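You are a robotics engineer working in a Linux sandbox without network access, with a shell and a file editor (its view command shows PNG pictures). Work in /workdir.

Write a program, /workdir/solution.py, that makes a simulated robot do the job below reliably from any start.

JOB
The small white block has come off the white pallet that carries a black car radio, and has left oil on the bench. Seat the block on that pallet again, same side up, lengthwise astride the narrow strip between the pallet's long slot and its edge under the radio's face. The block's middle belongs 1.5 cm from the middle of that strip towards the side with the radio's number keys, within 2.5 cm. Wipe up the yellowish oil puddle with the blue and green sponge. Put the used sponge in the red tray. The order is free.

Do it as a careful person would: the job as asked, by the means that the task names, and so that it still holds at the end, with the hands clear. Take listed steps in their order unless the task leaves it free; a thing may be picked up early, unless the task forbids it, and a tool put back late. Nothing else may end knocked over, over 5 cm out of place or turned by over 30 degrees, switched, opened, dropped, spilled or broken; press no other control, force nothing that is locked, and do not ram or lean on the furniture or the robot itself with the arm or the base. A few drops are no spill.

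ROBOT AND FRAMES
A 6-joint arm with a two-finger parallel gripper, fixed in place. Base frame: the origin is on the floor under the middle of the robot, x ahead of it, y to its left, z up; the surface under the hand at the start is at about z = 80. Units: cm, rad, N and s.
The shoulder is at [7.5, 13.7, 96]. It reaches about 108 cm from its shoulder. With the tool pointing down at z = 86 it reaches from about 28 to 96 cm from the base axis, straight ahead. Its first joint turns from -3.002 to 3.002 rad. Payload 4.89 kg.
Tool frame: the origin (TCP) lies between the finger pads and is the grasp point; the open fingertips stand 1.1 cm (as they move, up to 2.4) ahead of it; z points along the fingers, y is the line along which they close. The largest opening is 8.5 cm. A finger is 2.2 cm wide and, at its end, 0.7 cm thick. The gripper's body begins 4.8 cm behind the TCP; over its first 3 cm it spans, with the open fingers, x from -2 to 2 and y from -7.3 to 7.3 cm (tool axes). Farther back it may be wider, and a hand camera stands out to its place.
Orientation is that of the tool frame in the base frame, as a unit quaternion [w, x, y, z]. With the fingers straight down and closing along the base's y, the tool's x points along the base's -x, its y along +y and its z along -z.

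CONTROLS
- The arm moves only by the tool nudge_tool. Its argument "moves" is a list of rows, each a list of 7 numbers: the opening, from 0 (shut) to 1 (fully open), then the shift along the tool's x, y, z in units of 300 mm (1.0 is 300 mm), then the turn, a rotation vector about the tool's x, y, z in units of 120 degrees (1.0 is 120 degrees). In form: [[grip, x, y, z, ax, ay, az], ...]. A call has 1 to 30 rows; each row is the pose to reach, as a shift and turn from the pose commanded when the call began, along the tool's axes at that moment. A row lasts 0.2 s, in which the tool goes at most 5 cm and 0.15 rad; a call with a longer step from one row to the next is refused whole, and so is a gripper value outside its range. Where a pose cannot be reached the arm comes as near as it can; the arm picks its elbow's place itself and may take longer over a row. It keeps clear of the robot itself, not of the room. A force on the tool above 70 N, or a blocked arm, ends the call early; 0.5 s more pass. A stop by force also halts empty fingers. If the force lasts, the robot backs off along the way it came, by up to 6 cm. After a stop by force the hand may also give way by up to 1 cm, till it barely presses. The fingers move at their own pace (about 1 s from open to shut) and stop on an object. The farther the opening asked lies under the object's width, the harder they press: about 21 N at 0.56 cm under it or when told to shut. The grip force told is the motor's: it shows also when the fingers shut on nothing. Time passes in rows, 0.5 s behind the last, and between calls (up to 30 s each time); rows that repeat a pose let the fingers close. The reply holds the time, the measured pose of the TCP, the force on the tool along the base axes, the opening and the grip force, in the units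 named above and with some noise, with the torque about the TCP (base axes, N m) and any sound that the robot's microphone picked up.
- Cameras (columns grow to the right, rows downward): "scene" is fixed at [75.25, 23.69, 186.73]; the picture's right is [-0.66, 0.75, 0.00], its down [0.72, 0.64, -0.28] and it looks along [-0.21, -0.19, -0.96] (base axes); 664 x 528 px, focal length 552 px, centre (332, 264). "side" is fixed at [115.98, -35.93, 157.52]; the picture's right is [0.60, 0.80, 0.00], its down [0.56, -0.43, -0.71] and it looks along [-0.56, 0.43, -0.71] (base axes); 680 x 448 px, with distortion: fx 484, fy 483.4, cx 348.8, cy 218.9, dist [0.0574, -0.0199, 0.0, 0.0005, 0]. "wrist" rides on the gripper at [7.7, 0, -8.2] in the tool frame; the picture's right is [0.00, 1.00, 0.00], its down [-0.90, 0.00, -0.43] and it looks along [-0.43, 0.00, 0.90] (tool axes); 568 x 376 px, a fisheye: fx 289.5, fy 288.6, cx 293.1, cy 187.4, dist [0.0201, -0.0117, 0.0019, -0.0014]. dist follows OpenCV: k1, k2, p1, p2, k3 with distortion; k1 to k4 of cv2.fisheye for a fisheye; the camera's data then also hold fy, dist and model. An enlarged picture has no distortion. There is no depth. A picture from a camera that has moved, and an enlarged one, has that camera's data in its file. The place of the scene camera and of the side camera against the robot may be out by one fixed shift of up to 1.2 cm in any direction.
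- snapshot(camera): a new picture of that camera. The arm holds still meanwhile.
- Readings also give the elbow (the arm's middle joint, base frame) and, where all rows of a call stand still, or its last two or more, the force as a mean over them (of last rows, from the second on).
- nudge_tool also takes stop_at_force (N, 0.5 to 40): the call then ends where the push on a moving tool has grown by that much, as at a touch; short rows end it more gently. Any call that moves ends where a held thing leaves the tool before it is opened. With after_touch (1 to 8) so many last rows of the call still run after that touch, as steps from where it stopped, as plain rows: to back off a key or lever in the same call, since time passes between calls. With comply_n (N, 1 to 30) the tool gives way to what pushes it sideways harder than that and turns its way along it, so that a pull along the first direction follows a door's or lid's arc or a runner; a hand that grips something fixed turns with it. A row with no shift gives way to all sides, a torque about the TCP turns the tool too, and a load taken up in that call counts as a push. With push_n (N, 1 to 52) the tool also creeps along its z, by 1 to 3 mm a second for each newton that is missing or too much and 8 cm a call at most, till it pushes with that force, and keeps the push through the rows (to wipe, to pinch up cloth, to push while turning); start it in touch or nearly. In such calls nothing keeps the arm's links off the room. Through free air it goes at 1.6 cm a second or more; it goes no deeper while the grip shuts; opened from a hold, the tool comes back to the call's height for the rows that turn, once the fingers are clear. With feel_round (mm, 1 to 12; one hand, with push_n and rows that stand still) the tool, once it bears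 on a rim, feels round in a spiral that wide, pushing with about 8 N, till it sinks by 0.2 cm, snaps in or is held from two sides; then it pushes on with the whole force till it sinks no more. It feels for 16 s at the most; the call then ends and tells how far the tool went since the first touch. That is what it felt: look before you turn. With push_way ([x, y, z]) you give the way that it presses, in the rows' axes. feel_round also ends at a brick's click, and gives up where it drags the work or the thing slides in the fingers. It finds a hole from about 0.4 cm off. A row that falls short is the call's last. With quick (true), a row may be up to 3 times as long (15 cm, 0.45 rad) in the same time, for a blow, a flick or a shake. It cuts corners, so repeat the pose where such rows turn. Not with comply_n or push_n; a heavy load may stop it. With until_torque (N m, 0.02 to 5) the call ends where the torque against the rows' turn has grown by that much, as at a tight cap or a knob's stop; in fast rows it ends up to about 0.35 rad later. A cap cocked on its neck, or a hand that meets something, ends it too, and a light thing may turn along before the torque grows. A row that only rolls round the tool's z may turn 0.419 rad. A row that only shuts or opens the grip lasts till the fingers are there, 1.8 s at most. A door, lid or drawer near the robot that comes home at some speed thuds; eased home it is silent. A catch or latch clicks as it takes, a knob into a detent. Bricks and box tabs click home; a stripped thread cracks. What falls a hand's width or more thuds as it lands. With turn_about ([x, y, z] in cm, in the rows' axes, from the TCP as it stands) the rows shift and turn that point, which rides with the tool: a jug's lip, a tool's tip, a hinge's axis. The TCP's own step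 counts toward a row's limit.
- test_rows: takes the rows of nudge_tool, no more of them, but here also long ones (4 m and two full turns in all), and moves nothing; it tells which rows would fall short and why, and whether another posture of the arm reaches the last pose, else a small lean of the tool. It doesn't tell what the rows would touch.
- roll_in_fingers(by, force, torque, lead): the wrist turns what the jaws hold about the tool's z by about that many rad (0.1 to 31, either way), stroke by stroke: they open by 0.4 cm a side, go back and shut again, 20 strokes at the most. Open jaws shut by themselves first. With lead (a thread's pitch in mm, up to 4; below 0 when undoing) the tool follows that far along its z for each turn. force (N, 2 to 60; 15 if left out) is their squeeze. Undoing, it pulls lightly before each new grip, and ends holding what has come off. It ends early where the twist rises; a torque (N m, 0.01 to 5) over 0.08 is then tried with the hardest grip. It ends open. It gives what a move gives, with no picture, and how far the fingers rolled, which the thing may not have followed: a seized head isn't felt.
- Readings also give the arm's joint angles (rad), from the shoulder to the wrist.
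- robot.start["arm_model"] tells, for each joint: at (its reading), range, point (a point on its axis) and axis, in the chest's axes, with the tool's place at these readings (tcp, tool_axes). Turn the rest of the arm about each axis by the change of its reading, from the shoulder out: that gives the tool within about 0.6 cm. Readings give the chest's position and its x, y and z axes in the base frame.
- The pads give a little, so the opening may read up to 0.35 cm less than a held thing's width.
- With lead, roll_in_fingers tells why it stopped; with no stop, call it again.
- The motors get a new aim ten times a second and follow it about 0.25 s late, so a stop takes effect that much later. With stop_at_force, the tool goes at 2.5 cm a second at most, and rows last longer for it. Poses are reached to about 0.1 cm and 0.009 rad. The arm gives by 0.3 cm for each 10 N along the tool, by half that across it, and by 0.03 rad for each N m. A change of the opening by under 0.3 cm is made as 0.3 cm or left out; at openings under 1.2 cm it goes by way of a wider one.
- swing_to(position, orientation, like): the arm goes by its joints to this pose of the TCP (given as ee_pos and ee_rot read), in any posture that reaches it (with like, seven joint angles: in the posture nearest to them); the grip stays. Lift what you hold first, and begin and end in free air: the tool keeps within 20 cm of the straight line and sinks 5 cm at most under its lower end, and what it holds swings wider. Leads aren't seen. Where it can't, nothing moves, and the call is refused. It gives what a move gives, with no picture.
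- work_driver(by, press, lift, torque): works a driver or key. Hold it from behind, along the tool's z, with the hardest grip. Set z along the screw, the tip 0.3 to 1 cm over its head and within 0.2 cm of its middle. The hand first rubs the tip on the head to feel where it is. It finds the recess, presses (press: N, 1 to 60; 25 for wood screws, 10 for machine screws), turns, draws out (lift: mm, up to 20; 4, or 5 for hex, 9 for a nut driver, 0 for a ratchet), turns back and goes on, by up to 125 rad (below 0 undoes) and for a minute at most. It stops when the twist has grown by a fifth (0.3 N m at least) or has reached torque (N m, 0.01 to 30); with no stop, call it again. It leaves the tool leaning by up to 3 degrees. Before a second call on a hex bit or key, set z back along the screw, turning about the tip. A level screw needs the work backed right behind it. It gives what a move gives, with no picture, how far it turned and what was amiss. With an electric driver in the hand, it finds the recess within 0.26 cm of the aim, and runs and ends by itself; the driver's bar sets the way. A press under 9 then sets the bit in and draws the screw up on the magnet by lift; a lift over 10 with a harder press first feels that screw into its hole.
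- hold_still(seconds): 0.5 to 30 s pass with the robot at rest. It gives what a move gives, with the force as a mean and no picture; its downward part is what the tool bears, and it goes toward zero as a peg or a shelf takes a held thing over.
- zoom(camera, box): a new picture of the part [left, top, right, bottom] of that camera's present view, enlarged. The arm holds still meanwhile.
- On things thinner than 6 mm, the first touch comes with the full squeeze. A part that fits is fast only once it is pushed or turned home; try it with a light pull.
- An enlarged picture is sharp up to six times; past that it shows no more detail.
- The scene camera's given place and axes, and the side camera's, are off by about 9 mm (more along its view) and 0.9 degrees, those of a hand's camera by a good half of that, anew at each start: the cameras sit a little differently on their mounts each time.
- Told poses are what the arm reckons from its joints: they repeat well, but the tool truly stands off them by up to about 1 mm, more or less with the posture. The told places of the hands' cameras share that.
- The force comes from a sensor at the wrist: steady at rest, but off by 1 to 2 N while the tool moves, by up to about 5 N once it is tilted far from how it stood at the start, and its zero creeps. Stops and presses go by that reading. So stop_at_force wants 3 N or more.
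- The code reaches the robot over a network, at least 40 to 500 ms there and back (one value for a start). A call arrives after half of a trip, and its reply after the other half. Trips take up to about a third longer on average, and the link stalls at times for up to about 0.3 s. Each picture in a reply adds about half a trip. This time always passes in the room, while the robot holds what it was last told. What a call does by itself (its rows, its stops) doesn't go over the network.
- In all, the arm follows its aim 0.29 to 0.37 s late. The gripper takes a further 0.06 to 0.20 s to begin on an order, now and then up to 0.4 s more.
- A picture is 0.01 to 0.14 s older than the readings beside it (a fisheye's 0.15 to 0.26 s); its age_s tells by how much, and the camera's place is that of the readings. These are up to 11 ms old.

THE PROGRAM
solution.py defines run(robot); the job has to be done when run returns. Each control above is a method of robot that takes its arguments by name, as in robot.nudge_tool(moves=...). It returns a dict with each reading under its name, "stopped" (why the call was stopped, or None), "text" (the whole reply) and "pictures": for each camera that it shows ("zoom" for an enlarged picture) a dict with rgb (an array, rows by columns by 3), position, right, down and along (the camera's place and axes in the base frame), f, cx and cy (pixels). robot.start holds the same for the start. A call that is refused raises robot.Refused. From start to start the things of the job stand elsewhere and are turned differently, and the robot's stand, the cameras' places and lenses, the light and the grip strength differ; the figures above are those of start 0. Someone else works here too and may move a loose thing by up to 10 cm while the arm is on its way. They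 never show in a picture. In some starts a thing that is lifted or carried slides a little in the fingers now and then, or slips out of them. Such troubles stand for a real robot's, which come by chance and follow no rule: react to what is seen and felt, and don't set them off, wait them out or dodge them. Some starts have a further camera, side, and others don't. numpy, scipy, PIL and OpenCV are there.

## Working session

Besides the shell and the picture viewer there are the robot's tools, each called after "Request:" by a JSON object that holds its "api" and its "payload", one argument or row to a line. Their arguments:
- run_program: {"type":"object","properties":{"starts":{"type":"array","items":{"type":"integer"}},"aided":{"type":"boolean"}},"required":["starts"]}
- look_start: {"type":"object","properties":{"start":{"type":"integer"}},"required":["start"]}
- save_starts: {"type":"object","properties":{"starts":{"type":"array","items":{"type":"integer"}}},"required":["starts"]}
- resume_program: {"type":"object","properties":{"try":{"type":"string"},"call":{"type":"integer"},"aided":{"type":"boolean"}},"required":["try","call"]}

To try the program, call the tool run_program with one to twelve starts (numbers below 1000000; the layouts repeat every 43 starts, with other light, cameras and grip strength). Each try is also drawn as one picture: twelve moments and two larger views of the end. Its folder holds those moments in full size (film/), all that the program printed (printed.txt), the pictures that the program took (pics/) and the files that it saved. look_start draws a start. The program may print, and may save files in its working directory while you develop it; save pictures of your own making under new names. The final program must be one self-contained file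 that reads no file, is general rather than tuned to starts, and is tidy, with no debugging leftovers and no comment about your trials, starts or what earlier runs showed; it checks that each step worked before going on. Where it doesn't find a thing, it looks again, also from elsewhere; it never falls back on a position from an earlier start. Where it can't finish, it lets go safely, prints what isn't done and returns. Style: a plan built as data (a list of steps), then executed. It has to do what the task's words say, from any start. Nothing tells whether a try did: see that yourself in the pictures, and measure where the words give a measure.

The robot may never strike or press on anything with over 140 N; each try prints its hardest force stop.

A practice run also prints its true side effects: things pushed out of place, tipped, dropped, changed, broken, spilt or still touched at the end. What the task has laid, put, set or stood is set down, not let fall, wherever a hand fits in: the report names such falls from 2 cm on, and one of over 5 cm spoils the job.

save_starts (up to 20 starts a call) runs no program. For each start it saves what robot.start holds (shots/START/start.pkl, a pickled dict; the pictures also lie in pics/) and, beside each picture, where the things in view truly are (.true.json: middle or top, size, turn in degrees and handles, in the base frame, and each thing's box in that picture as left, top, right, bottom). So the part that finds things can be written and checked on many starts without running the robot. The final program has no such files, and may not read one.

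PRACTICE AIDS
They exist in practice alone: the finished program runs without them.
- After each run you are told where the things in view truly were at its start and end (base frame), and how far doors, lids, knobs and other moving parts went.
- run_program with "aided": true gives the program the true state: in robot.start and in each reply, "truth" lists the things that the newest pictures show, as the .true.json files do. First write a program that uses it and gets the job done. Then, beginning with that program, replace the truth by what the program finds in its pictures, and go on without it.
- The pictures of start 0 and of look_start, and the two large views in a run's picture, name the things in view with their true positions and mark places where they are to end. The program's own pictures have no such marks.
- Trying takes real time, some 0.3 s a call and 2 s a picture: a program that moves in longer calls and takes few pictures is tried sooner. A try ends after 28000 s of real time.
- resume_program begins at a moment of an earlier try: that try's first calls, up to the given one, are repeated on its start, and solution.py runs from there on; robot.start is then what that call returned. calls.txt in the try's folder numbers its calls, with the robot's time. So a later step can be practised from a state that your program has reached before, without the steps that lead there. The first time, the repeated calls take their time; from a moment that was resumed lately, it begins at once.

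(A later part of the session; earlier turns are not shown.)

```bash
cd /workdir && cat dev/p3_arm.py
```

```text
# ---------------------------------------------------------------- the arm and the room round it

def fingertip(opening):
    """How far the fingertips stand ahead of the TCP."""
    return float(np.interp(opening, (0.0, 3.0, 5.0, 6.4, FULL_OPENING), (2.4, 2.35, 2.07, 1.75, 1.1)))


def box_filling(low, high, spacing):
    axes = [np.linspace(a, b, math.ceil((b - a) / spacing) + 1) for a, b in zip(low, high)]
    return np.array(list(product(*axes)))


def fingertip_points(opening):
    tip, half = fingertip(opening), opening / 2
    points = box_filling((-1.1, half, tip), (1.1, half + 1.0, tip), 0.25)
    return np.vstack([points, points * (1, -1, 1)])


def hand_points(opening):
    """Points of the fingers, their links, the gripper's body, its camera and the wrist."""
    tip, half = fingertip(opening), opening / 2
    parts = (((-1.1, half, tip - 4), (1.1, half + 1.35, tip), 1.2),
             ((-1.9, 0, -9), (1.9, min(half + 3.2, 7.3), tip - 4), 2.5),
             ((-5.5, 0, -12.2), (9.7, 1.8, -8.3), 2.5),
             ((-3.8, 0, -18), (3.8, 3.8, -9), 4.0),
             ((-6, 0, -30), (6, 6, -18), 6.0))
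    points = np.vstack([box_filling(*part) for part in parts])
    return np.vstack([points, points * (1, -1, 1)])


class Arm:
    """Moves the tool and knows what it can reach."""

    ROWS = 20
    LAST_JOINT_LIMIT = 2.95

    def __init__(self, robot):
        self.robot = robot
        self.opening = FULL_OPENING
        self.read(robot.start)
        model = robot.start["arm_model"]
        point, axis = np.array(model["point"]), np.array(model["axis"])
        wrist = point[6] + axis[6] * ((point[5] - point[6]) @ axis[6])
        upper_arm, forearm, self.wrist_length = np.linalg.norm(
            np.cross(np.diff([point[1], point[3], point[4], wrist], axis=0), axis[1]), axis=1)
        self.shoulder = point[0] + robot.start["chest position"]
        self.offset = (wrist - point[0]) @ axis[1]
        self.hand_length = np.linalg.norm(model["tcp"] - wrist)
        self.span = upper_arm + forearm - 1.0

    def read(self, reply):
        w, x, y, z = reply["ee_rot"]
        self.pose = frame(reply["ee_pos"], Rotation.from_quat((x, y, z, w)).as_rotvec())
        self.width, self.grip_force = reply["gripper_width"], reply["grasp_force"]
        return reply["stopped"]

    @property
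    def holds(self):
        return self.grip_force > 1.5

    def bearing(self, point):
        return math.atan2(point[1] - self.shoulder[1], point[0] - self.shoulder[0])

    def radius(self, point):
        return math.hypot(point[0] - self.shoulder[0], point[1] - self.shoulder[1])

    def strain(self, poses):
        """How far upper arm and forearm stretch for these poses, and the last joint's angles."""
        poses = np.array(poses)
        y, z = poses[:, :3, 1], poses[:, :3, 2]
        wrist = poses[:, :3, 3] - self.hand_length * z - self.shoulder
        radius = np.maximum(np.hypot(wrist[:, 0], wrist[:, 1]), self.offset)
        angle = np.arctan2(wrist[:, 1], wrist[:, 0]) + np.arccos(self.offset / radius)
        across = np.column_stack([np.cos(angle), np.sin(angle), 0 * angle])
        outward = np.cross(z, across)
        outward /= np.linalg.norm(outward, axis=1, keepdims=True)
        stretch = np.linalg.norm(wrist - self.offset * across - self.wrist_length * outward, axis=1)
        return stretch, np.arctan2((y * outward).sum(axis=1), (y * np.cross(outward, z)).sum(axis=1))

    def reaches(self, poses):
        stretch, last_joint = self.strain(poses)
        return bool(((stretch > 18) & (stretch < self.span) & (abs(last_joint) < self.LAST_JOINT_LIMIT)).all())

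    def posture(self, pose):
        """A pose in terms that can be blended without passing the last joint's stop."""
        yaw, lean, side = tool_angles(pose)
        bearing, last_joint = self.bearing(pose[:3, 3]), self.strain([pose])[1][0]
        twist = wrap(yaw - bearing + last_joint) - last_joint
        return np.array([bearing, self.radius(pose[:3, 3]), pose[2, 3], twist, lean, side])

    def blend(self, start, goal, shares):
        first, last = self.posture(start), self.posture(goal)
        return [tool_pose((*(self.shoulder + radius * heading(bearing))[:2], z), bearing + twist, lean, side)
                for bearing, radius, z, twist, lean, side in first + np.outer(shares, last - first)]

    def between(self, way, pace, turn):
        """Poses along a way, at most pace and turn apart; the way's first pose is left out."""
        poses = []
        for start, goal in zip(way, way[1:]):
            probe = [start] + self.blend(start, goal, (0.25, 0.5, 0.75, 1.0))
            count = 4 * max(max(np.linalg.norm(b[:3, 3] - a[:3, 3]) / pace,
                                np.linalg.norm(turn_between(a, b)) / turn) for a, b in zip(probe, probe[1:]))
            count = math.ceil(count - 0.02)
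            poses += self.blend(start, goal, np.arange(1, count + 1) / count) if count > 0 else []
        return poses or [way[-1]]

    def row(self, pose):
        shift = place(np.linalg.inv(self.pose), pose[:3, 3]) / 30
        turn = turn_between(self.pose, pose) / math.radians(120)
        return [float(value) for value in (self.opening / FULL_OPENING, *shift, *turn)]

    def move(self, *goals, pace=4.0, turn=0.125, **options):
        """Goes through these poses; tells whether a touch ended the move."""
        poses = self.between([self.pose, *goals], pace, turn)
        held = self.holds
        for first in range(0, len(poses), self.ROWS):
            rows = [self.row(pose) for pose in poses[first:first + self.ROWS]]
            stopped = self.read(self.robot.nudge_tool(moves=rows, **options))
            log("move", len(rows), describe(self.pose), self.width, self.grip_force, options, stopped)
            if (held and not self.holds) or (stopped and "left the tool" in stopped):
                raise Setback("the thing slipped out of the fingers")
            if stopped and "as much as was asked" in stopped:
                return True
            if stopped:
                raise Setback(stopped)
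        if np.linalg.norm(self.pose[:3, 3] - goals[-1][:3, 3]) > 2.5:
            raise Setback("the arm fell short of its aim")
        return False

    def feel(self, goal, pace=0.3):
        """Goes gently towards a pose until something is touched."""
        return self.move(goal, pace=pace, turn=0.05, stop_at_force=4.0)

    def jaws(self, opening):
        self.opening = opening
        self.read(self.robot.nudge_tool(moves=[self.row(self.pose)]))
        self.settle()
        log("jaws", opening, self.width, self.grip_force)

    def settle(self):
        self.read(self.robot.hold_still(seconds=0.5))


class Surroundings:
    """The rail, the pallet and the radio, and whatever the wrist camera saw on the bench."""

    HEIGHTS = {"tray": 5.7, "sponge": 3.4, "oil": 2.5, "clutter": 4.0}

    def __init__(self):
        self.seat = None
        self.grid = Grid((20, 0, BENCH + 1), 105, 0.5)
        self.slant = np.full(self.grid.shape, 1.3)
        self.masks = {kind: np.zeros(self.grid.shape, bool) for kind in self.HEIGHTS}
        self.gaps = {kind: np.full(self.grid.shape, 50.0) for kind in self.HEIGHTS}

    def from_seat(self, points):
        return place(np.linalg.inv(self.seat), points)

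    def add(self, view):
        """Takes in a view. A slanting one only clears places that were seen from above."""
        grid, top = self.grid, Overhead(view, self.grid)
        sight = view.eye - grid.points
        slant = np.hypot(sight[..., 0], sight[..., 1]) / sight[..., 2]
        trusted = top.seen & (slant < np.maximum(self.slant, 0.8))
        self.slant[trusted] = slant[trusted]
        odd = top.seen & ((top.light < 0.4) | (np.ptp(top.image, axis=2) > 0.6 * top.light))
        known = grid.morph(top.sponge | top.red | top.belt, cv2.MORPH_DILATE, 2.0)
        found = {"tray": top.red, "sponge": top.sponge, "oil": top.oil(), "clutter": odd & ~known}
        for kind, mask in found.items():
            mask = grid.morph(mask, cv2.MORPH_OPEN, 1.0) & (self.from_seat(grid.points)[..., 0] < RAIL_FAR - 1)
            mask = self.masks[kind] = np.where(trusted, mask, self.masks[kind] & (mask | ~top.seen))
            outside, inside = (cv2.distanceTransform(m.astype(np.uint8), cv2.DIST_L2, 5) for m in (~mask, mask))
            self.gaps[kind] = (np.minimum(outside, 100) - inside) * grid.cell

    def gap(self, kind, points):
        """The level distance of points from things of a kind; below zero within them."""
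        column, row = np.clip(np.round(self.grid.pixels(points)).astype(int), 0, self.grid.shape[0] - 1).T
        return self.gaps[kind][row, column]

    def ground(self, points):
        """The height of bench, rail, belt or pallet under these points."""
        x = self.from_seat(points)[..., 0]
        return BENCH + np.select([x > PALLET_EDGE - 0.1, (x > RAIL_NEAR - 0.3) & (x < RAIL_FAR + 0.1)],
                                 [PALLET_TOP, RAIL_TOP])

    def risk(self, points, ignore=()):
        """Zero where the points are clear of everything, infinite where they meet the radio."""
        if self.seat is None:
            return 0.0
        x, y, z = self.from_seat(points).T
        radio = np.max([RADIO_FACE - x, abs(y) - RADIO_HALF_WIDTH, z - RADIO_TOP], axis=0).min()
        gaps = [np.maximum(self.gap(kind, points), z - height).min()
                for kind, height in self.HEIGHTS.items() if kind not in ignore]
        return math.inf if radio < 1.0 else max(2.2 - radio, 0) + sum(max(1.0 - gap, 0) for gap in gaps)

    def free_spots(self, near, arm):
        """Clear places on the bench within easy reach, the best first."""
        spots = place(self.seat, list(product(range(-30, -13, 2), range(-14, 17, 2), [0])))
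        room = np.min([self.gap(kind, spots) for kind in self.HEIGHTS], axis=0)
        cost = (np.maximum(8 - room, 0) + 0.04 * np.linalg.norm(spots - near, axis=1)
                + [0.1 * max(arm.radius(spot) - 74, 0) for spot in spots])
        return spots[np.argsort(cost)]
```

```bash
cd /workdir && cat dev/p4_job.py
```

```text
# ---------------------------------------------------------------- getting about and looking

Load = namedtuple("Load", "name points ignore heights")
NO_LOAD = Load(None, np.empty((0, 3)), (), (BENCH + 9, BENCH + 15, BENCH + 21))

OPEN_HAND_HIDES = ((-2.0, -0.28, 0.11), (0.28, 2.0, 0.11))
FULL_HAND_HIDES = ((-2.0, 2.0, 0.11),)
WHOLE_BENCH = Grid((20, 0, BENCH + 1), 105, 0.25)
TOUR = ((-0.6, 46), (0, 66), (-0.6, 66), (0.3, 46), (0.6, 66), (1.3, 60), (-1.2, 60))
DETOURS = ((0, 0), (-5, 0), (0, 6), (0, -6), (5, 0), (-10, 0), (-7, 10), (-7, -10), (10, 0), (-18, 0))


def squared(hold):
    """The block's pose in the tool frame, centred and set square as the closing fingers leave it."""
    x, y = hold[:3, 0] * (1, 0, 1), np.sign(hold[:3, 1]) * (0, 1, 0)
    x /= np.linalg.norm(x)
    return np.vstack([np.column_stack([x, y, np.cross(x, y), hold[:3, 3] * (1, 0, 1)]), hold[3]])


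def block_load(hold):
    return Load("block", place(hold, BLOCK_CORNERS), (), (BENCH + 1.5, BENCH + 5.0, BENCH + 7.0))


def sponge_load(hold, size):
    points = box_filling((-size[0] / 2, -size[1] / 2, 0), (size[0] / 2, size[1] / 2, size[2]), 1.6)
    return Load("sponge", place(hold, points), ("sponge", "oil"), (BENCH + 2.0, BENCH + 5.2, BENCH + 7.3))


def cheapest(options, what):
    """The choice of the cheapest of these (cost, choice) pairs."""
    cost, choice = min(options, key=lambda option: option[0], default=(math.inf, None))
    log("choose", what, round(cost, 2))
    if cost == math.inf:
        raise NoWay(f"there is no safe way to {what}")
    return choice


class Hand:
    """Takes the tool and its load safely from place to place, and looks about with it."""

    def __init__(self, robot):
        self.robot = robot
        self.arm = Arm(robot)
        self.room = Surroundings()
        self.load = NO_LOAD
        self.mount = np.eye(4)
        self.lens = View(robot.start["pictures"]["wrist"])
        self.camera = np.linalg.inv(self.arm.pose) @ self.lens.told
        self.first_views = [View(picture, hidden=OPEN_HAND_HIDES if name == "wrist" else ())
                            for name, picture in robot.start["pictures"].items()]
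        self.last_seen = {}

    def risk(self, poses, opening, load=NO_LOAD):
        if not self.arm.reaches(poses):
            return math.inf
        points = np.vstack([hand_points(opening), load.points])
        return self.room.risk(np.vstack([place(pose, points) for pose in poses]), load.ignore)

    @staticmethod
    def raised(pose, height, opening, load=NO_LOAD):
        """A pose drawn back along the fingers until fingers and load are above a height."""
        lowest = place(pose, np.vstack([fingertip_points(opening), load.points]))[:, 2].min()
        return drawn_back(pose, max(height - lowest, 0) / -pose[2, 2])

    def route(self, start, goal, opening, load):
        """The risk and the poses of the best way up from a pose and over to above another."""
        best = (math.inf, None)
        ends = [self.room.from_seat(pose[:3, 3])[0] for pose in (start, goal)]
        for (rank, height), detour in product(enumerate(load.heights), DETOURS):
            cost = 0.25 * rank + 0.01 * math.hypot(*detour)
            if cost >= best[0]:
                continue
            first, last = (self.raised(pose, height, opening, load) for pose in (start, goal))
            middle = shifted(self.arm.blend(first, last, [0.5])[0], self.room.seat[:3, :2] @ detour)
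            if load.name and any(detour) and self.room.from_seat(middle[:3, 3])[0] < min(*ends, -35):
                continue
            cost += self.risk(self.arm.between([first, middle, last], 2.0, 0.2), opening, load)
            if cost < best[0]:
                best = (cost, [first, middle, last])
        return best

    def travel(self, goal):
        """Goes to a pose in free air."""
        way = cheapest([self.route(self.arm.pose, goal, self.arm.opening, self.load)], "get there")
        if self.load.name is None:
            self.arm.move(*way, goal)
        elif self.load.name == "sponge":
            self.arm.move(*way, goal, pace=2.5, turn=0.1)
        elif self.arm.move(*way, goal, pace=1.0, turn=0.08, stop_at_force=12.0):
            raise Setback("the hand met something on its way")

    def grasp(self, pose, squeeze, load):
        """Goes down to a pose from just above it and closes the fingers."""
        if self.arm.feel(pose, pace=0.5):
            if np.linalg.norm(self.arm.pose[:3, 3] - pose[:3, 3]) > 0.6:
                raise Setback(f"the fingers met something on their way down to the {load.name}")
            self.arm.move(drawn_back(self.arm.pose, 0.5))
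        self.load = load
        self.arm.jaws(squeeze)
        if not self.arm.holds:
            raise Setback(f"the fingers missed the {load.name}")

    def lower(self, floor):
        """Sinks until the load or a finger touches; tells how high the load then should be."""
        def height(points):
            return place(self.arm.pose, points)[:, 2].min() - floor

        depth = max(height(self.load.points) + 0.6, height(fingertip_points(self.arm.width)) - 0.5)
        self.arm.feel(shifted(self.arm.pose, -depth * UP), pace=0.25 if self.load.name == "block" else 0.5)
        return height(self.load.points)

    def release(self, opening):
        self.load = NO_LOAD
        self.arm.jaws(opening)

    def release_sponge(self, floor):
        """Opens wide and rises a little. If the sponge hangs on a fingertip, it is stripped off."""
        low = self.arm.pose
        for _ in range(3):
            self.release(FULL_OPENING)
            self.arm.move(shifted(low, 4.5 * UP), pace=1.0)
            top = Overhead(self.wide_view(), Grid((*low[:2, 3], floor + 3), 12, 0.25))
            log("sponge looks", top.sponge.sum() * top.grid.cell ** 2)
            if top.sponge.sum() * top.grid.cell ** 2 < 100:
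                return
            depth = place(low, fingertip_points(FULL_OPENING))[:, 2].min() - floor - 1.2
            self.arm.feel(shifted(low, -depth * UP), pace=0.5)
            self.arm.jaws(SPONGE_SIZES[0][1] - 0.5)
        self.release(FULL_OPENING)

    def withdraw(self):
        """Draws the empty hand out along its fingers, towards the shoulder if it lacks room, and opens it."""
        out = self.raised(self.arm.pose, BENCH + 9, self.arm.opening)
        ends = (shifted(out, -k * heading(self.arm.bearing(out[:3, 3]))) for k in range(0, 11, 2))
        end = next((pose for pose in ends if self.risk([pose], FULL_OPENING) < math.inf), out)
        self.arm.move(out, end, pace=2.0)
        if self.arm.opening < FULL_OPENING:
            self.arm.jaws(FULL_OPENING)

    def let_go(self):
        """Sets down what is held, on a clear place if it can be reached, and clears the hand."""
        self.arm.settle()
        if self.load.name:
            spotter = spot_blocks if self.load.name == "block" else spot_sponges
            if self.arm.holds:
                with suppress(Setback, self.robot.Refused):
                    pose = self.raised(self.arm.pose, self.load.heights[0], self.arm.opening, self.load)
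                    spot = self.room.free_spots(pose[:3, 3], self.arm)[0]
                    self.travel(shifted(pose, (*(spot - pose[:3, 3])[:2], 0)))
                with suppress(Setback, self.robot.Refused):
                    self.lower(BENCH)
            self.last_seen[spotter] = np.array([*place(self.arm.pose, self.load.points).mean(axis=0)[:2], BENCH + 1])
        if self.load.name == "sponge":
            self.release_sponge(BENCH)
        elif self.load.name == "block":
            self.release(BLOCK_LENGTH + 1.7)
        self.withdraw()

    def is_clear(self):
        """Whether the hand is empty, well above the bench and well away from the radio."""
        points = place(self.arm.pose, hand_points(self.arm.opening))
        return (not self.arm.holds and points[:, 2].min() > BENCH + 20
                and self.room.from_seat(points)[:, 0].max() < RADIO_FACE - 12)

    def park(self):
        position = place(self.room.seat, (-30, 0, 28))
        self.travel(tool_pose(position, self.arm.bearing(position)))

    def vantage(self, target, standoff, yaw=None):
        """A pose that points the fingers at a target, as upright and as near to this yaw as can be."""
        bearing = self.arm.bearing(target)
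        yaw = bearing if yaw is None else yaw
        options = []
        for turn, lean, towards in product((0, 0.3, -0.3, 0.6, -0.6, 1.2, -1.2), np.arange(0, 0.76, 0.15),
                                           (bearing, yaw_of(self.room.seat))):
            cost = abs(turn) + lean
            if all(cost < option[0] for option in options):
                pose = drawn_back(tool_pose_towards(target, yaw + turn, lean, towards), standoff)
                options.append((cost + 3 * self.risk([pose], FULL_OPENING), pose))
        return cheapest(options, "look at it")

    def wide_view(self):
        self.arm.settle()
        full = self.load.name == "sponge"
        picture = self.robot.snapshot(camera="wrist")["pictures"]["wrist"]
        view = View(picture, self.mount, FULL_HAND_HIDES if full else OPEN_HAND_HIDES, full)
        if self.room.seat is not None:
            self.room.add(view)
        return view

    def view_from_above(self, target):
        aim = np.array([*target[:2], BENCH + 1]) - 2.5 * heading(self.arm.bearing(target))
        self.travel(self.vantage(aim, 22.0))
        return self.wide_view()

    def close_up(self, target, half):
        """An enlarged picture of what lies within half of a target."""
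        self.arm.settle()
        camera = self.arm.pose @ self.camera @ self.mount
        size = np.array(self.lens.rgb.shape[1::-1])
        half = min(self.lens.focal[0] * half / np.linalg.norm(target - camera[:3, 3]), size[1] / 2 - 1)
        centre = np.clip(self.lens.project(target, camera), half, size - 1 - half)
        box = [int(value) for value in (*(centre - half), *(centre + half))]
        return CloseUp(self.robot.zoom(camera="wrist", box=box)["pictures"]["zoom"], self.mount, target)

    def tour(self):
        """New pictures from all cameras, one set for each stop of the hand's tour over the bench."""
        middle = 0.0 if self.room.seat is None else self.arm.bearing(self.room.seat[:3, 3]) - 0.2
        fixed = [name for name in self.robot.start["pictures"] if name != "wrist"]
        for turn, radius in TOUR:
            stop = tool_pose(self.arm.shoulder + radius * heading(middle + turn) + 18 * UP, middle + turn, 0.1)
            if self.room.seat is None:
                self.arm.move(self.raised(self.arm.pose, BENCH + 24, FULL_OPENING), stop)
            else:
                with suppress(NoWay):
                    self.travel(stop)
            yield [self.wide_view()] + [View(self.robot.snapshot(camera=name)["pictures"][name]) for name in fixed]

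    def sightings(self, spotter):
        """Places where a thing may be: where it was seen last and round there, then what the cameras suggest."""
        if spotter in self.last_seen:
            ring = [self.last_seen[spotter] + 7.5 * heading(angle) for angle in np.arange(6) * math.tau / 6]
            for position in [self.last_seen[spotter], *filter(self.within_reach, ring)]:
                yield Spot(1.0, position, None)
        for views in chain([] if spotter in self.last_seen else [self.first_views], self.tour()):
            spots = [spot for view in views for spot in spotter(Overhead(view, WHOLE_BENCH))
                     if self.within_reach(spot.position)]
            tried = []
            for spot in sorted(spots, key=lambda spot: -spot.score):
                if len(tried) < 3 and all(np.linalg.norm(spot.position - other) > 8 for other in tried):
                    tried.append(spot.position)
                    log("sighting", spotter.__name__, round(spot.score, 2), np.round(spot.position, 1))
                    yield spot

    def search(self, spotter, examine, name):
        """Examines one sighting after the other; gives the first thing that is confirmed."""
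        for spot in self.sightings(spotter):
            with suppress(NoWay):
                found = examine(spot)
                if found is not None:
                    return found
        raise Setback(f"the {name} was not found")

    def within_reach(self, position):
        """Whether a place is in the arm's range and, once the seat is known, on the bench before it."""
        if not 25 < self.arm.radius(position) < 112:
            return False
        if self.room.seat is None:
            return True
        x, y, _ = self.room.from_seat(position)
        return -60 < x < SLOT_FAR and abs(y) < 55


# ---------------------------------------------------------------- the block

class BlockWork:
    """Finds the pallet and the block, and brings the one onto the other."""

    OPENING, SQUEEZE = 6.7, BLOCK_LENGTH - 0.75
    SEATING_LEANS = (0.36, 0.28, 0.45)
    LEANS = np.arange(-0.72, 0.55, 0.12)
    BEFORE_SEAT = frame((-4.5, 0.0, 1.6))

    def __init__(self, hand):
        self.hand, self.arm, self.room = hand, hand.arm, hand.room
        self.calibrated = False
        self.block = self.views = self.destination = self.hold = None

    def pallet_is_measured(self):
        return self.calibrated

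    def fit_pallet(self, standoff, turn, radius):
        slot = place(self.room.seat, PALLET.middle)
        self.hand.travel(self.hand.vantage(slot, standoff, yaw_of(self.room.seat) + turn))
        view = self.hand.close_up(slot, 8.0 + radius)
        poses = [self.room.seat @ frame(turn=(0, 0, yaw)) for yaw in np.arange(-0.03, 0.031, 0.005) * radius]
        fit = recognise(PALLET, poses, view, radius, FREE, 3)[0]
        log("pallet", round(fit.share, 2), describe(fit.pose))
        return fit, view

    def examine_seat(self, spot):
        self.room.seat, seat = spot.detail, None
        try:
            fit, _ = self.fit_pallet(24.0, 0.0, 5.0)
            if fit.share > 0.6:
                seat = level((*fit.pose[:2, 3], BENCH), yaw_of(fit.pose))
        finally:
            self.room.seat = seat
        return seat

    def find_pallet(self):
        self.room.seat = None
        self.hand.search(spot_seats, self.examine_seat, "pallet with the radio")

    def measure_pallet(self):
        """Looks at the slot with the hand turned three ways, which also tells how its camera sits."""
        matches = []
        for turn in (0.7, -0.1, -0.9):
            fit, view = self.fit_pallet(13.0, turn, 2.0)
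            if fit.share < 0.7:
                raise Setback("the pallet's slot could not be made out")
            matches.append(view.match(PALLET, fit.pose, 0.1))
        mount, seat, error = solve_mount(PALLET, matches, self.room.seat)
        log("mount", np.round(mount[:3, 3], 2), np.round(turn_between(np.eye(4), mount), 4), describe(seat), round(error, 2))
        if error > 1.5:
            raise Setback("the views of the pallet's slot disagree")
< truncated lines 308-474 >
...")
        if self.arm.move(*way[:2], pace=0.5, turn=0.05, stop_at_force=6.0):
            raise Setback("the block met something on its way to the seat")
        self.arm.feel(way[2], pace=0.1)
        log("edge at", np.round(self.room.from_seat((self.arm.pose @ self.hold)[:3, 3]), 2))

    def set_block_down(self):
        if self.room.from_seat(self.destination[:3, 3])[0] > RAIL_NEAR:
            self.bring_to_seat()
        height = self.hand.lower(BENCH)
        log("set down at", round(height, 2), describe_block(self.arm.pose @ self.hold))
        self.hand.last_seen[spot_blocks] = place(self.arm.pose @ self.hold, BLOCK.middle)
        self.hand.release(6.2)
        self.hand.withdraw()


# ---------------------------------------------------------------- the oil and the sponge

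class SpongeWork:
    """Wipes up the oil and lays the sponge in the tray."""

    PRESSURE = 6.0

    def __init__(self, hand):
        self.hand, self.arm, self.room = hand, hand.arm, hand.room
        self.puddle = self.oil = self.tray = self.hold = self.size = None
        self.laid_down = False

    def fit_tray(self, view, near):
        top = Overhead(view, Grid((*near[:2], BENCH + 3), 28, 0.2))
        covers = top.sponge | top.grid.morph(top.red, cv2.MORPH_CLOSE, 6.0)
        fit = fit_box(top, top.red, covers, TRAY_SIZE, near)
        log("tray", fit and (describe(fit.pose), round(fit.match, 2), round(fit.seen, 2)))
        if fit is None or fit.match < 0.8 or fit.seen < 0.03:
            return False
        self.tray = fit.pose
        self.hand.last_seen[spot_trays] = fit.pose[:3, 3]
        return True

    def examine_tray(self, spot):
        view = self.hand.view_from_above(spot.position)
        return view if self.fit_tray(view, spot.position) else None

    def find_tray(self):
        return self.hand.search(spot_trays, self.examine_tray, "red tray")

    def fit_sponge(self, view, near):
        top = Overhead(view, Grid((*near[:2], BENCH + 2), 22, 0.15))
        fits = [fit_box(top, top.sponge, top.red, size, spot.position)
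                for spot in spot_sponges(top) for size in SPONGE_SIZES]
        fit = max(filter(None, fits), key=lambda fit: fit.match, default=None)
        log("sponge", fit and (describe(fit.pose), fit.size, round(fit.match, 2), round(fit.seen, 2)))
        if fit is None or fit.match < 0.75 or fit.seen < 0.4:
            return None
        self.hand.last_seen[spot_sponges] = fit.pose[:3, 3]
        return fit

    def examine_sponge(self, spot):
        return self.fit_sponge(self.hand.view_from_above(spot.position), spot.position)

    def examine_puddle(self, spot):
        top = Overhead(self.hand.view_from_above(spot.position), Grid((*spot.position[:2], BENCH), 18, 0.15))
        puddles = [puddle for puddle in spot_puddles(top) if puddle.score > 0.15]
        log("puddles", [(round(p.score, 2), np.round(p.position, 1), np.round(np.ptp(p.detail, axis=0), 1)) for p in puddles])
        return max(puddles, key=lambda puddle: puddle.score).detail if puddles else None

    def pose_beside_puddle(self):
        """A pose from which the camera sees the puddle's place past the sponge in the fingers."""
        middle = np.array([*self.puddle.mean(axis=0), self.arm.pose[2, 3]])
        options = []
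        for yaw, side in product(np.arange(0, math.tau, math.pi / 6), (12.0, -12.0)):
            pose = tool_pose(place(level(middle, yaw), (4.5, side, 0)), yaw)
            pose = self.hand.raised(pose, BENCH + 2.5, self.arm.opening, self.hand.load)
            change = self.arm.posture(pose) - self.arm.posture(self.arm.pose)
            cost = 0.2 * abs(change[3]) + 0.03 * np.linalg.norm(pose[:3, 3] - self.arm.pose[:3, 3])
            cost += 0.2 * max(-42 - self.room.from_seat(pose[:3, 3])[0], 0)
            options.append((cost + self.hand.risk([pose], self.arm.opening, self.hand.load), pose))
        return cheapest(options, "look at the wiped place")

    def oil_is_gone(self):
        if self.puddle is None:
            self.puddle = self.oil = self.hand.search(spot_puddles, self.examine_puddle, "oil puddle")
            self.find_tray()
            return False
        middle = np.array([*self.puddle.mean(axis=0), BENCH])
        if self.hand.load.name:
            self.hand.travel(self.pose_beside_puddle())
            view = self.hand.wide_view()
        else:
            view = self.hand.view_from_above(middle)
        grid = Grid(middle, 16, 0.15)
        top = Overhead(view, grid)
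        place_of_puddle = cv2.fillConvexPoly(np.zeros(grid.shape, np.uint8),
                                             np.round(grid.pixels(self.puddle)).astype(np.int32), 1) > 0
        left = grid.morph(top.oil(), cv2.MORPH_OPEN, 0.45) & grid.morph(place_of_puddle, cv2.MORPH_DILATE, 6.0)
        shown = (top.seen & ~top.sponge)[place_of_puddle].mean()
        log("oil left", round(left.sum() * grid.cell ** 2, 2), "seen", round(shown, 2))
        if left.sum() * grid.cell ** 2 > 0.3:
            self.oil = grid.points[left][:, :2]
            return False
        return shown > 0.85

    def sponge_grip(self, sponge):
        """The tool pose that takes the sponge across its width, and how wide to open for it."""
        options, height = [], max(sponge.size[2] - 2.9, 3.1)
        for flip, along, spare, lean in product((0, math.pi), (0, 1, -1, 2, -2), (2.5, 1.2, 0.6), (0, 0.2, -0.2)):
            cost = 0.2 * abs(along) + 0.2 * (2.5 - spare) + 3 * abs(lean)
            pose = tool_pose(place(sponge.pose, (along, 0, height)), yaw_of(sponge.pose) + flip, lean)
            cost += 0.1 * abs(self.arm.posture(pose)[3])
            if all(cost < option[0] for option in options):
                opening = min(sponge.size[1] + spare, FULL_OPENING)
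                way = [pose, drawn_back(pose, 8.0)]
                cost += self.hand.risk(way, opening, NO_LOAD._replace(ignore=("sponge", "oil")))
                if self.tray is not None and self.inside_tray(sponge.pose[:3, 3]):
                    cost = 0.0 if self.arm.reaches(way) else math.inf
                    cost += 0.1 * abs(along) - min(self.tray_clearance(place(pose, hand_points(opening))), 0.3)
                options.append((cost, (pose, opening)))
        return cheapest(options, "take the sponge")

    def take_sponge(self):
        if self.hand.load.name:
            return
        first = self.hand.search(spot_sponges, self.examine_sponge, "sponge")
        grip, opening = self.sponge_grip(first)
        self.hand.travel(drawn_back(grip, 8.0))
        sponge = self.fit_sponge(self.hand.wide_view(), first.pose[:3, 3])
        if sponge is None or np.linalg.norm(sponge.pose[:3, 3] - first.pose[:3, 3]) > 2.0:
            raise Setback("the sponge is no longer where it was")
        grip, opening = self.sponge_grip(sponge)
        self.arm.move(drawn_back(grip, 8.0))
        if opening < FULL_OPENING:
            self.arm.jaws(opening)
        self.arm.move(drawn_back(grip, 3.5))
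        self.hold, self.size, self.laid_down = np.linalg.inv(grip) @ sponge.pose, sponge.size, False
        self.hand.grasp(grip, 0.75 * self.size[1], sponge_load(self.hold, self.size))
        self.arm.move(shifted(self.arm.pose, 2.0 * UP), pace=1.0)

    def plan_strokes(self):
        """The tool's way to and fro over the oil, with the sponge's long side leading."""
        options = []
        for yaw in np.arange(0, math.tau, math.pi / 12):
            across, along = self.oil @ heading(yaw)[:2], self.oil @ heading(yaw + math.pi / 2)[:2]
            spare = max(np.ptp(across) - self.size[0] + 2.0, 0)
            lanes = (across.min() + across.max()) / 2 + np.linspace(-spare, spare, 3) / 2
            ends = along.min() - self.size[1] / 2 - 0.7, along.max() + self.size[1] / 2 + 0.7
            for first, last in (ends, ends[::-1]):
                stops = [(lanes[0], first), (lanes[0], last), (lanes[2], last), (lanes[2], first),
                         (lanes[1], first), (lanes[1], last)]
                way = [level((0, 0, BENCH), yaw) @ frame((x, y, 0)) @ np.linalg.inv(self.hold) for x, y in stops]
                change = self.arm.posture(way[0]) - self.arm.posture(self.arm.pose)
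                cost = 0.1 * abs(change[3]) + 0.01 * np.linalg.norm(way[0][:3, 3] - self.arm.pose[:3, 3])
                cost += 0.1 * spare + 0.2 * max(-46 - min(self.room.from_seat(pose[:3, 3])[0] for pose in way), 0)
                cost += self.hand.risk(self.arm.between(way[1::-1] + way[2:4], 2.0, 0.2), self.arm.opening, self.hand.load)
                options.append((cost, way))
        return cheapest(options, "wipe")

    def wipe(self):
        way = self.plan_strokes()
        self.hand.travel(shifted(way[0], 2.0 * UP))
        if self.hand.lower(BENCH) > 1.9:
            raise Setback("the sponge met something above the bench")
        for pose in way[1:]:
            self.arm.move(shifted(pose, UP * (self.arm.pose[2, 3] - pose[2, 3])), pace=1.0, push_n=self.PRESSURE)
        self.arm.move(shifted(way[-1], 2.0 * UP), pace=1.0)

    def inside_tray(self, position):
        return (abs(place(np.linalg.inv(self.tray), position)[:2]) < np.array(TRAY_SIZE[:2]) / 2).all()

    def tray_clearance(self, points):
        """How far points over the tray keep from its walls."""
        local = place(np.linalg.inv(self.tray), points)
        inward = (np.array(TRAY_SIZE[:2]) / 2 - TRAY_WALL - abs(local[:, :2])).min(axis=1)
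        return np.maximum(inward, local[:, 2] - TRAY_SIZE[2]).min()

    def pose_over_tray(self):
        """The pose from which the sponge sinks into the tray with the most room and the least lean."""
        points = np.vstack([hand_points(FULL_OPENING), self.hand.load.points])
        points, middle = points[points[:, 2] > -9], self.tray[:3, 3]
        options = []
        for lean, turn in product(np.arange(0, 0.65, 0.08), np.arange(0, math.tau, math.pi / 12)):
            pose = tool_pose_towards(middle, yaw_of(self.tray) + turn, lean, self.arm.bearing(middle))
            sponge = place(pose, self.hand.load.points)
            pose = shifted(pose, middle - (*sponge.mean(axis=0)[:2], sponge[:, 2].min() - TRAY_WALL))
            cost = lean + 0.03 * abs(self.arm.posture(pose) - self.arm.posture(self.arm.pose))[3]
            for x, y in product(range(-3, 4), (-0.5, 0, 0.5)):
                low = shifted(pose, self.tray[:3, :2] @ (x, y))
                high = shifted(low, UP * (TRAY_SIZE[2] + 1.5))
                if self.arm.reaches([low, high]):
                    room = min(self.tray_clearance(place(low, points)), 1.2)
                    options.append((cost + 0.02 * abs(x) - room, high))
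        return cheapest(options, "reach into the tray")

    def carry_to_tray(self):
        """Carries the sponge low until it is near the tray, then over it, and looks that it is still there."""
        if self.tray is None:
            raise Setback("the tray's place is not known")
        away = (self.arm.pose[:3, 3] - self.tray[:3, 3]) * (1, 1, 0)
        if np.linalg.norm(away) > 24:
            near = shifted(self.arm.pose, away * (19 / np.linalg.norm(away) - 1))
            if self.hand.risk([near], self.arm.opening, self.hand.load) == 0:
                self.hand.travel(near)
        for _ in range(3):
            self.hand.travel(self.pose_over_tray())
            tray = self.tray
            if not self.fit_tray(self.hand.wide_view(), tray[:3, 3]):
                break
            corners = box_points(TRAY_SIZE)
            gaps = np.linalg.norm(place(tray, corners)[:, None] - place(self.tray, corners), axis=2).min(axis=1)
            if gaps.max() < 1.0:
                self.tray = tray
                return
        self.tray = None
        raise Setback("the tray is no longer where it was")

    def lay_sponge_down(self):
        height = self.hand.lower(BENCH + TRAY_WALL)
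        log("sponge down at", round(height, 2))
        if height > 2.2:
            raise Setback("the sponge caught on the tray's rim")
        self.hand.last_seen[spot_sponges], self.laid_down = self.tray[:3, 3], True
        self.hand.release_sponge(BENCH + TRAY_WALL)
        self.arm.move(shifted(self.arm.pose, 2.5 * UP), pace=1.0)
        self.hand.withdraw()

    def sponge_is_in_tray(self):
        if self.hand.load.name:
            return False
        view = self.find_tray()
        grid = Grid((*self.tray[:2, 3], BENCH + TRAY_SIZE[2]), 16, 0.2)
        sponge = grid.morph(Overhead(view, grid).sponge, cv2.MORPH_OPEN, 1.0)
        beyond = (abs(place(np.linalg.inv(self.tray), grid.points)[..., :2]) - np.array(TRAY_SIZE[:2]) / 2).max(axis=2)
        sponge = max(grid.blobs(sponge, 1, 200), key=lambda blob: blob[beyond < 0].sum(), default=sponge)
        within, over = (sponge[part].sum() * grid.cell ** 2 for part in (beyond < 0.6, beyond >= 0.6))
        log("sponge in tray", round(within, 1), round(over, 1))
        return self.laid_down and within > 15 and over < 2.0


# ---------------------------------------------------------------- the plan

Step = namedtuple("Step", "goal holds actions tries vital", defaults=(False,))


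def make_plan(hand):
    """Each step has a check, and actions that are repeated until that check holds."""
    block, sponge = BlockWork(hand), SpongeWork(hand)
    seat_block = [block.take_block, block.carry_block, block.set_block_down]
    return [
        Step("the pallet is found and measured", block.pallet_is_measured,
             [block.find_pallet, block.measure_pallet], tries=3, vital=True),
        Step("the block is seated on the pallet", block.block_is_seated, seat_block, tries=12),
        Step("the oil is wiped up", sponge.oil_is_gone, [sponge.take_sponge, sponge.wipe], tries=7),
        Step("the sponge is laid in the red tray", sponge.sponge_is_in_tray,
             [sponge.take_sponge, sponge.carry_to_tray, sponge.lay_sponge_down], tries=6),
        Step("the block is in its seat at the end", block.block_is_seated, seat_block, tries=3),
        Step("the hand is clear of the work", hand.is_clear, [hand.park], tries=2),
    ]


def carry_out(step, hand):
    """Tells whether the step's goal holds. After any setback the hand lets go before it tries again."""
    for tries_left in range(step.tries, -1, -1):
        try:
            if step.holds():
                return True
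            for action in step.actions if tries_left else ():
                action()
        except Exception as setback:
            print(f"setback: {setback}")
            log(trace(setback))
            with suppress(Setback, hand.robot.Refused):
                hand.let_go()
    return False


def run(robot):
    hand = Hand(robot)
    plan, done = make_plan(hand), []
    for step in plan:
        if carry_out(step, hand):
            done.append(step)
        elif step.vital:
            break
    with suppress(Setback, robot.Refused):
        hand.let_go()
    for step in plan:
        print(f"{'done' if step in done else 'NOT done'}: {step.goal}")
```

```bash
cd /workdir && sed -n 305,478p dev/p4_job.py
```

```text
        log("mount", np.round(mount[:3, 3], 2), np.round(turn_between(np.eye(4), mount), 4), describe(seat), round(error, 2))
        if error > 1.5:
            raise Setback("the views of the pallet's slot disagree")
        self.hand.mount, self.calibrated = mount, True
        self.room.seat = level((*seat[:2, 3], BENCH), yaw_of(seat))

    def shape_at(self, position):
        return BLOCK_BEHIND_RAIL if abs(self.room.from_seat(position)[0]) < 1.2 else BLOCK

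    def block_candidates(self, view, position, radius):
        foot = np.array([*position[:2], self.room.ground(position)])
        poses = [resting_block(foot, yaw, roll) for roll in RESTING_ROLLS for yaw in np.arange(0, math.tau, 0.1)]
        fits = recognise(self.shape_at(position), poses, view, radius, FREE)
        return [fit for fit in fits if fit.share > 0.6 and fit.score > 3]

    def fit_block(self, poses, views):
        """The pose that best fits these views; one flat on the bench is preferred to a tilted one."""
        shape = self.shape_at(place(poses[0], BLOCK.middle))
        free = max((measure(shape, pose, views, FREE) for pose in poses), key=lambda fit: fit.score)
        roll = min(RESTING_ROLLS, key=lambda roll: abs(wrap(roll - roll_of(free.pose))))
        flat = resting_block((*place(free.pose, BLOCK.middle)[:2], BENCH), yaw_of(free.pose), roll)
        flat = measure(shape, flat, views, RESTING)
        log("fits", round(free.score, 1), round(free.share, 2), describe_block(free.pose), "flat", round(flat.score, 1), round(flat.share, 2))
        return flat.pose if flat.score > 0.7 * free.score else free.pose

    def share_shown(self, block, view):
        """How much of the edges of a block at this pose shows in a view."""
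        return measure(self.shape_at(place(block, BLOCK.middle)), block, [view], FIXED).share

    def is_supported(self, block):
        corners = place(block, BLOCK_CORNERS)
        return (corners[:, 2].min() > BENCH - 0.6 and (corners[:, 2] - self.room.ground(corners)).min() < 0.7
                and self.room.from_seat(corners)[:, 0].max() < RADIO_FACE + 1)

    def recognise_block(self, position):
        """Looks at a place from where the hand is and, if the block seems to be there, from the side."""
        first = self.hand.close_up(position, 8.0)
        fits = self.block_candidates(first, position, 5.0)
        log("first look", np.round(position, 1), [(round(f.score, 1), round(f.share, 2)) for f in fits[:2]])
        if not fits:
            return None
        position = place(fits[0].pose, BLOCK.middle)
        bearing = self.arm.bearing(position)
        turn = 0.8 if wrap(yaw_of(fits[0].pose) - bearing) > 0 else -0.8
        self.hand.travel(self.hand.vantage(position, 12.0, bearing + turn))
        views = [first, self.hand.close_up(position, 5.0)]
        fits += self.block_candidates(views[1], position, 2.0)
        block = self.fit_block([fit.pose for fit in fits], views)
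        share = min(self.share_shown(block, view) for view in views)
        log("two looks", round(share, 2), describe_block(block))
        return (block, views) if share > 0.73 and self.is_supported(block) else None

    def examine_block(self, spot):
        """Looks for the block at a spot, then at the white patches that show round it."""
        view = self.hand.view_from_above(spot.position)
        lookout = self.arm.pose
        others = spot_blocks(Overhead(view, Grid((*spot.position[:2], BENCH + 1.5), 22, 0.2)))
        log("others", [(round(other.score, 2), np.round(other.position[:2])) for other in others])
        others = [other for other in others if other.score > 0.04 and self.hand.within_reach(other.position)]
        for candidate in [spot] + others[:2]:
            with suppress(NoWay):
                if not np.allclose(self.arm.pose, lookout, atol=0.1):
                    self.hand.travel(lookout)
                found = self.recognise_block(candidate.position)
                if found:
                    return found
        return None

    def find_block(self):
        self.block, self.views = self.hand.search(spot_blocks, self.examine_block, "block")
        self.hand.last_seen[spot_blocks] = place(self.block, BLOCK.middle)

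    def block_is_seated(self):
        self.find_block()
        x, y, z = self.room.from_seat(self.block[:3, 3])
        askew = np.linalg.norm(turn_between(self.room.seat, self.block))
        log("seated?", round(x, 2), round(y, 2), round(z, 2), round(askew, 3))
        return abs(x + 0.1) < 0.3 and abs(y) < 1.2 and abs(z) < 0.3 and askew < 0.08

    def grip(self, block, flip, lean):
        """The tool pose that takes the block by its ends, as deep as the ground lets the fingertips go."""
        pose = tool_pose(place(block, BLOCK_GRIP), yaw_of(block) + flip, lean)
        pose = drawn_back(pose, fingertip(BLOCK_LENGTH) - 0.8)
        for _ in range(60):
            tips = place(pose, fingertip_points(BLOCK_LENGTH))
            if (tips[:, 2] - self.room.ground(tips)).min() > 0.18:
                break
            pose = drawn_back(pose, 0.04)
        return pose

    def handling_risk(self, pose):
        return self.hand.risk([pose, drawn_back(pose, 4.5), drawn_back(pose, 9.5)], self.OPENING)

    def transfers(self):
        """Ways to move the block, as (cost, flip, lean, where it then is).

        It goes straight to the seat where the grip for that can be had. Otherwise it goes to a
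        clear place, where it is stood up as far as the wrist can roll it, and faced to the seat.
        """
        roll = roll_of(self.block)
        if abs(roll) < 0.35:
            for rank, lean in enumerate(self.SEATING_LEANS):
                yield 0.2 * rank, 0.0, lean - roll, self.room.seat @ self.BEFORE_SEAT
        wanted = 0.0 if abs(roll) < 2.3 else -math.pi / 2
        spot = self.room.free_spots(self.block[:3, 3], self.arm)[0]
        for flip, taken, left in product((0.0, math.pi), self.LEANS, self.LEANS):
            rolled = roll + (taken - left) * math.cos(flip)
            if abs(wrap(rolled - wanted)) < abs(wrap(roll - wanted)) + 0.07:
                cost = 1.5 + 3 * abs(wrap(rolled - wanted)) + 0.3 * (abs(taken) + abs(left))
                yield cost, flip, taken, resting_block(spot, yaw_of(self.room.seat), rolled)

    def plan_transfer(self):
        options = [(math.inf, None)]
        for cost, flip, lean, destination in sorted(self.transfers(), key=lambda transfer: transfer[0]):
            least = min(option[0] for option in options)
            if cost >= least:
                break
            grip = self.grip(self.block, flip, lean)
            hold = np.linalg.inv(grip) @ self.block
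            goal = destination @ np.linalg.inv(hold)
            cost += self.handling_risk(grip) + self.handling_risk(goal)
            cost += 0.1 * abs(self.arm.posture(goal) - self.arm.posture(grip))[3]
            if cost < least:
                cost += self.hand.route(grip, goal, BLOCK_LENGTH, block_load(hold))[0]
                options.append((cost, (flip, lean, destination)))
        return cheapest(options, "take the block")

    def take_block(self):
        flip, lean, self.destination = self.plan_transfer()
        log("transfer", round(flip, 2), round(lean, 2), describe_block(self.destination))
        self.hand.travel(drawn_back(self.grip(self.block, flip, lean), 4.5))
        self.arm.jaws(self.OPENING)
        view = self.hand.close_up(place(self.block, BLOCK.middle), 4.5)
        block = self.fit_block([self.block], self.views + [view])
        log("hover", round(self.share_shown(block, view), 2), describe_block(block))
        if self.share_shown(block, view) < 0.65:
            raise Setback("the block is no longer where it was")
        grip = self.grip(block, flip, lean + wrap(roll_of(self.block) - roll_of(block)) * math.cos(flip))
        self.arm.move(drawn_back(grip, 2.5), pace=1.0)
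        self.hand.grasp(grip, self.SQUEEZE, block_load(np.linalg.inv(grip) @ block))
        self.hold = squared(np.linalg.inv(self.arm.pose) @ block)
        if abs(self.arm.width - BLOCK_LENGTH) > 0.45:
            raise Setback("the fingers hold the block askew")

    def carry_block(self):
        goal = self.destination @ np.linalg.inv(self.hold)
        self.hand.travel(self.hand.raised(goal, BENCH + 1.5, BLOCK_LENGTH, self.hand.load))

    def measure_hold(self):
        """Looks how the block sits in the fingers now."""
        expected = self.arm.pose @ self.hold
        view = self.hand.close_up(place(expected, BLOCK.middle), 4.5)
        poses = [nudged(expected, BLOCK.middle, np.array([0, 0, -sunk, 0, roll, 0]))
                 for sunk, roll in product((0, 0.3, 0.6, 0.9, 1.2), (-0.3, -0.15, 0, 0.15, 0.3))]
        fits = [measure(BLOCK, expected, [view], HELD)] + recognise(BLOCK, poses, view, 0.6, HELD)
        fit = max((fit for fit in fits if screw_shows(fit.pose, view)), key=lambda fit: fit.score, default=None)
        log("hold", *((round(fit.share, 2), round(np.linalg.norm(place(fit.pose, BLOCK.middle) - place(expected, BLOCK.middle)), 2), describe_block(fit.pose), "expected", describe_block(expected)) if fit else ("none", "-")))
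        if fit is None or fit.share < 0.62:
            self.hand.load = block_load(shifted(self.hold, (0.0, 0.0, 1.5)))
            raise Setback("the block has slid too far in the fingers")
        self.hold = squared(np.linalg.inv(self.arm.pose) @ fit.pose)
        self.hand.load = block_load(self.hold)

    def bring_to_seat(self):
        """Takes the leg over the rail and up to the pallet's edge, low enough to follow that edge down."""
        self.measure_hold()
        way = [self.room.seat @ frame((x, 0, z)) @ np.linalg.inv(self.hold)
               for x, z in ((-3.0, 1.3), (-0.7, 0.85), (0.45, 0.8), (0.0, 0.0))]
        if self.hand.risk(way, BLOCK_LENGTH) == math.inf:
            raise Setback("the block sits too far askew in the fingers")
        if self.arm.move(*way[:2], pace=0.5, turn=0.05, stop_at_force=6.0):
            raise Setback("the block met something on its way to the seat")
        self.arm.feel(way[2], pace=0.1)
        log("edge at", np.round(self.room.from_seat((self.arm.pose @ self.hold)[:3, 3]), 2))
```

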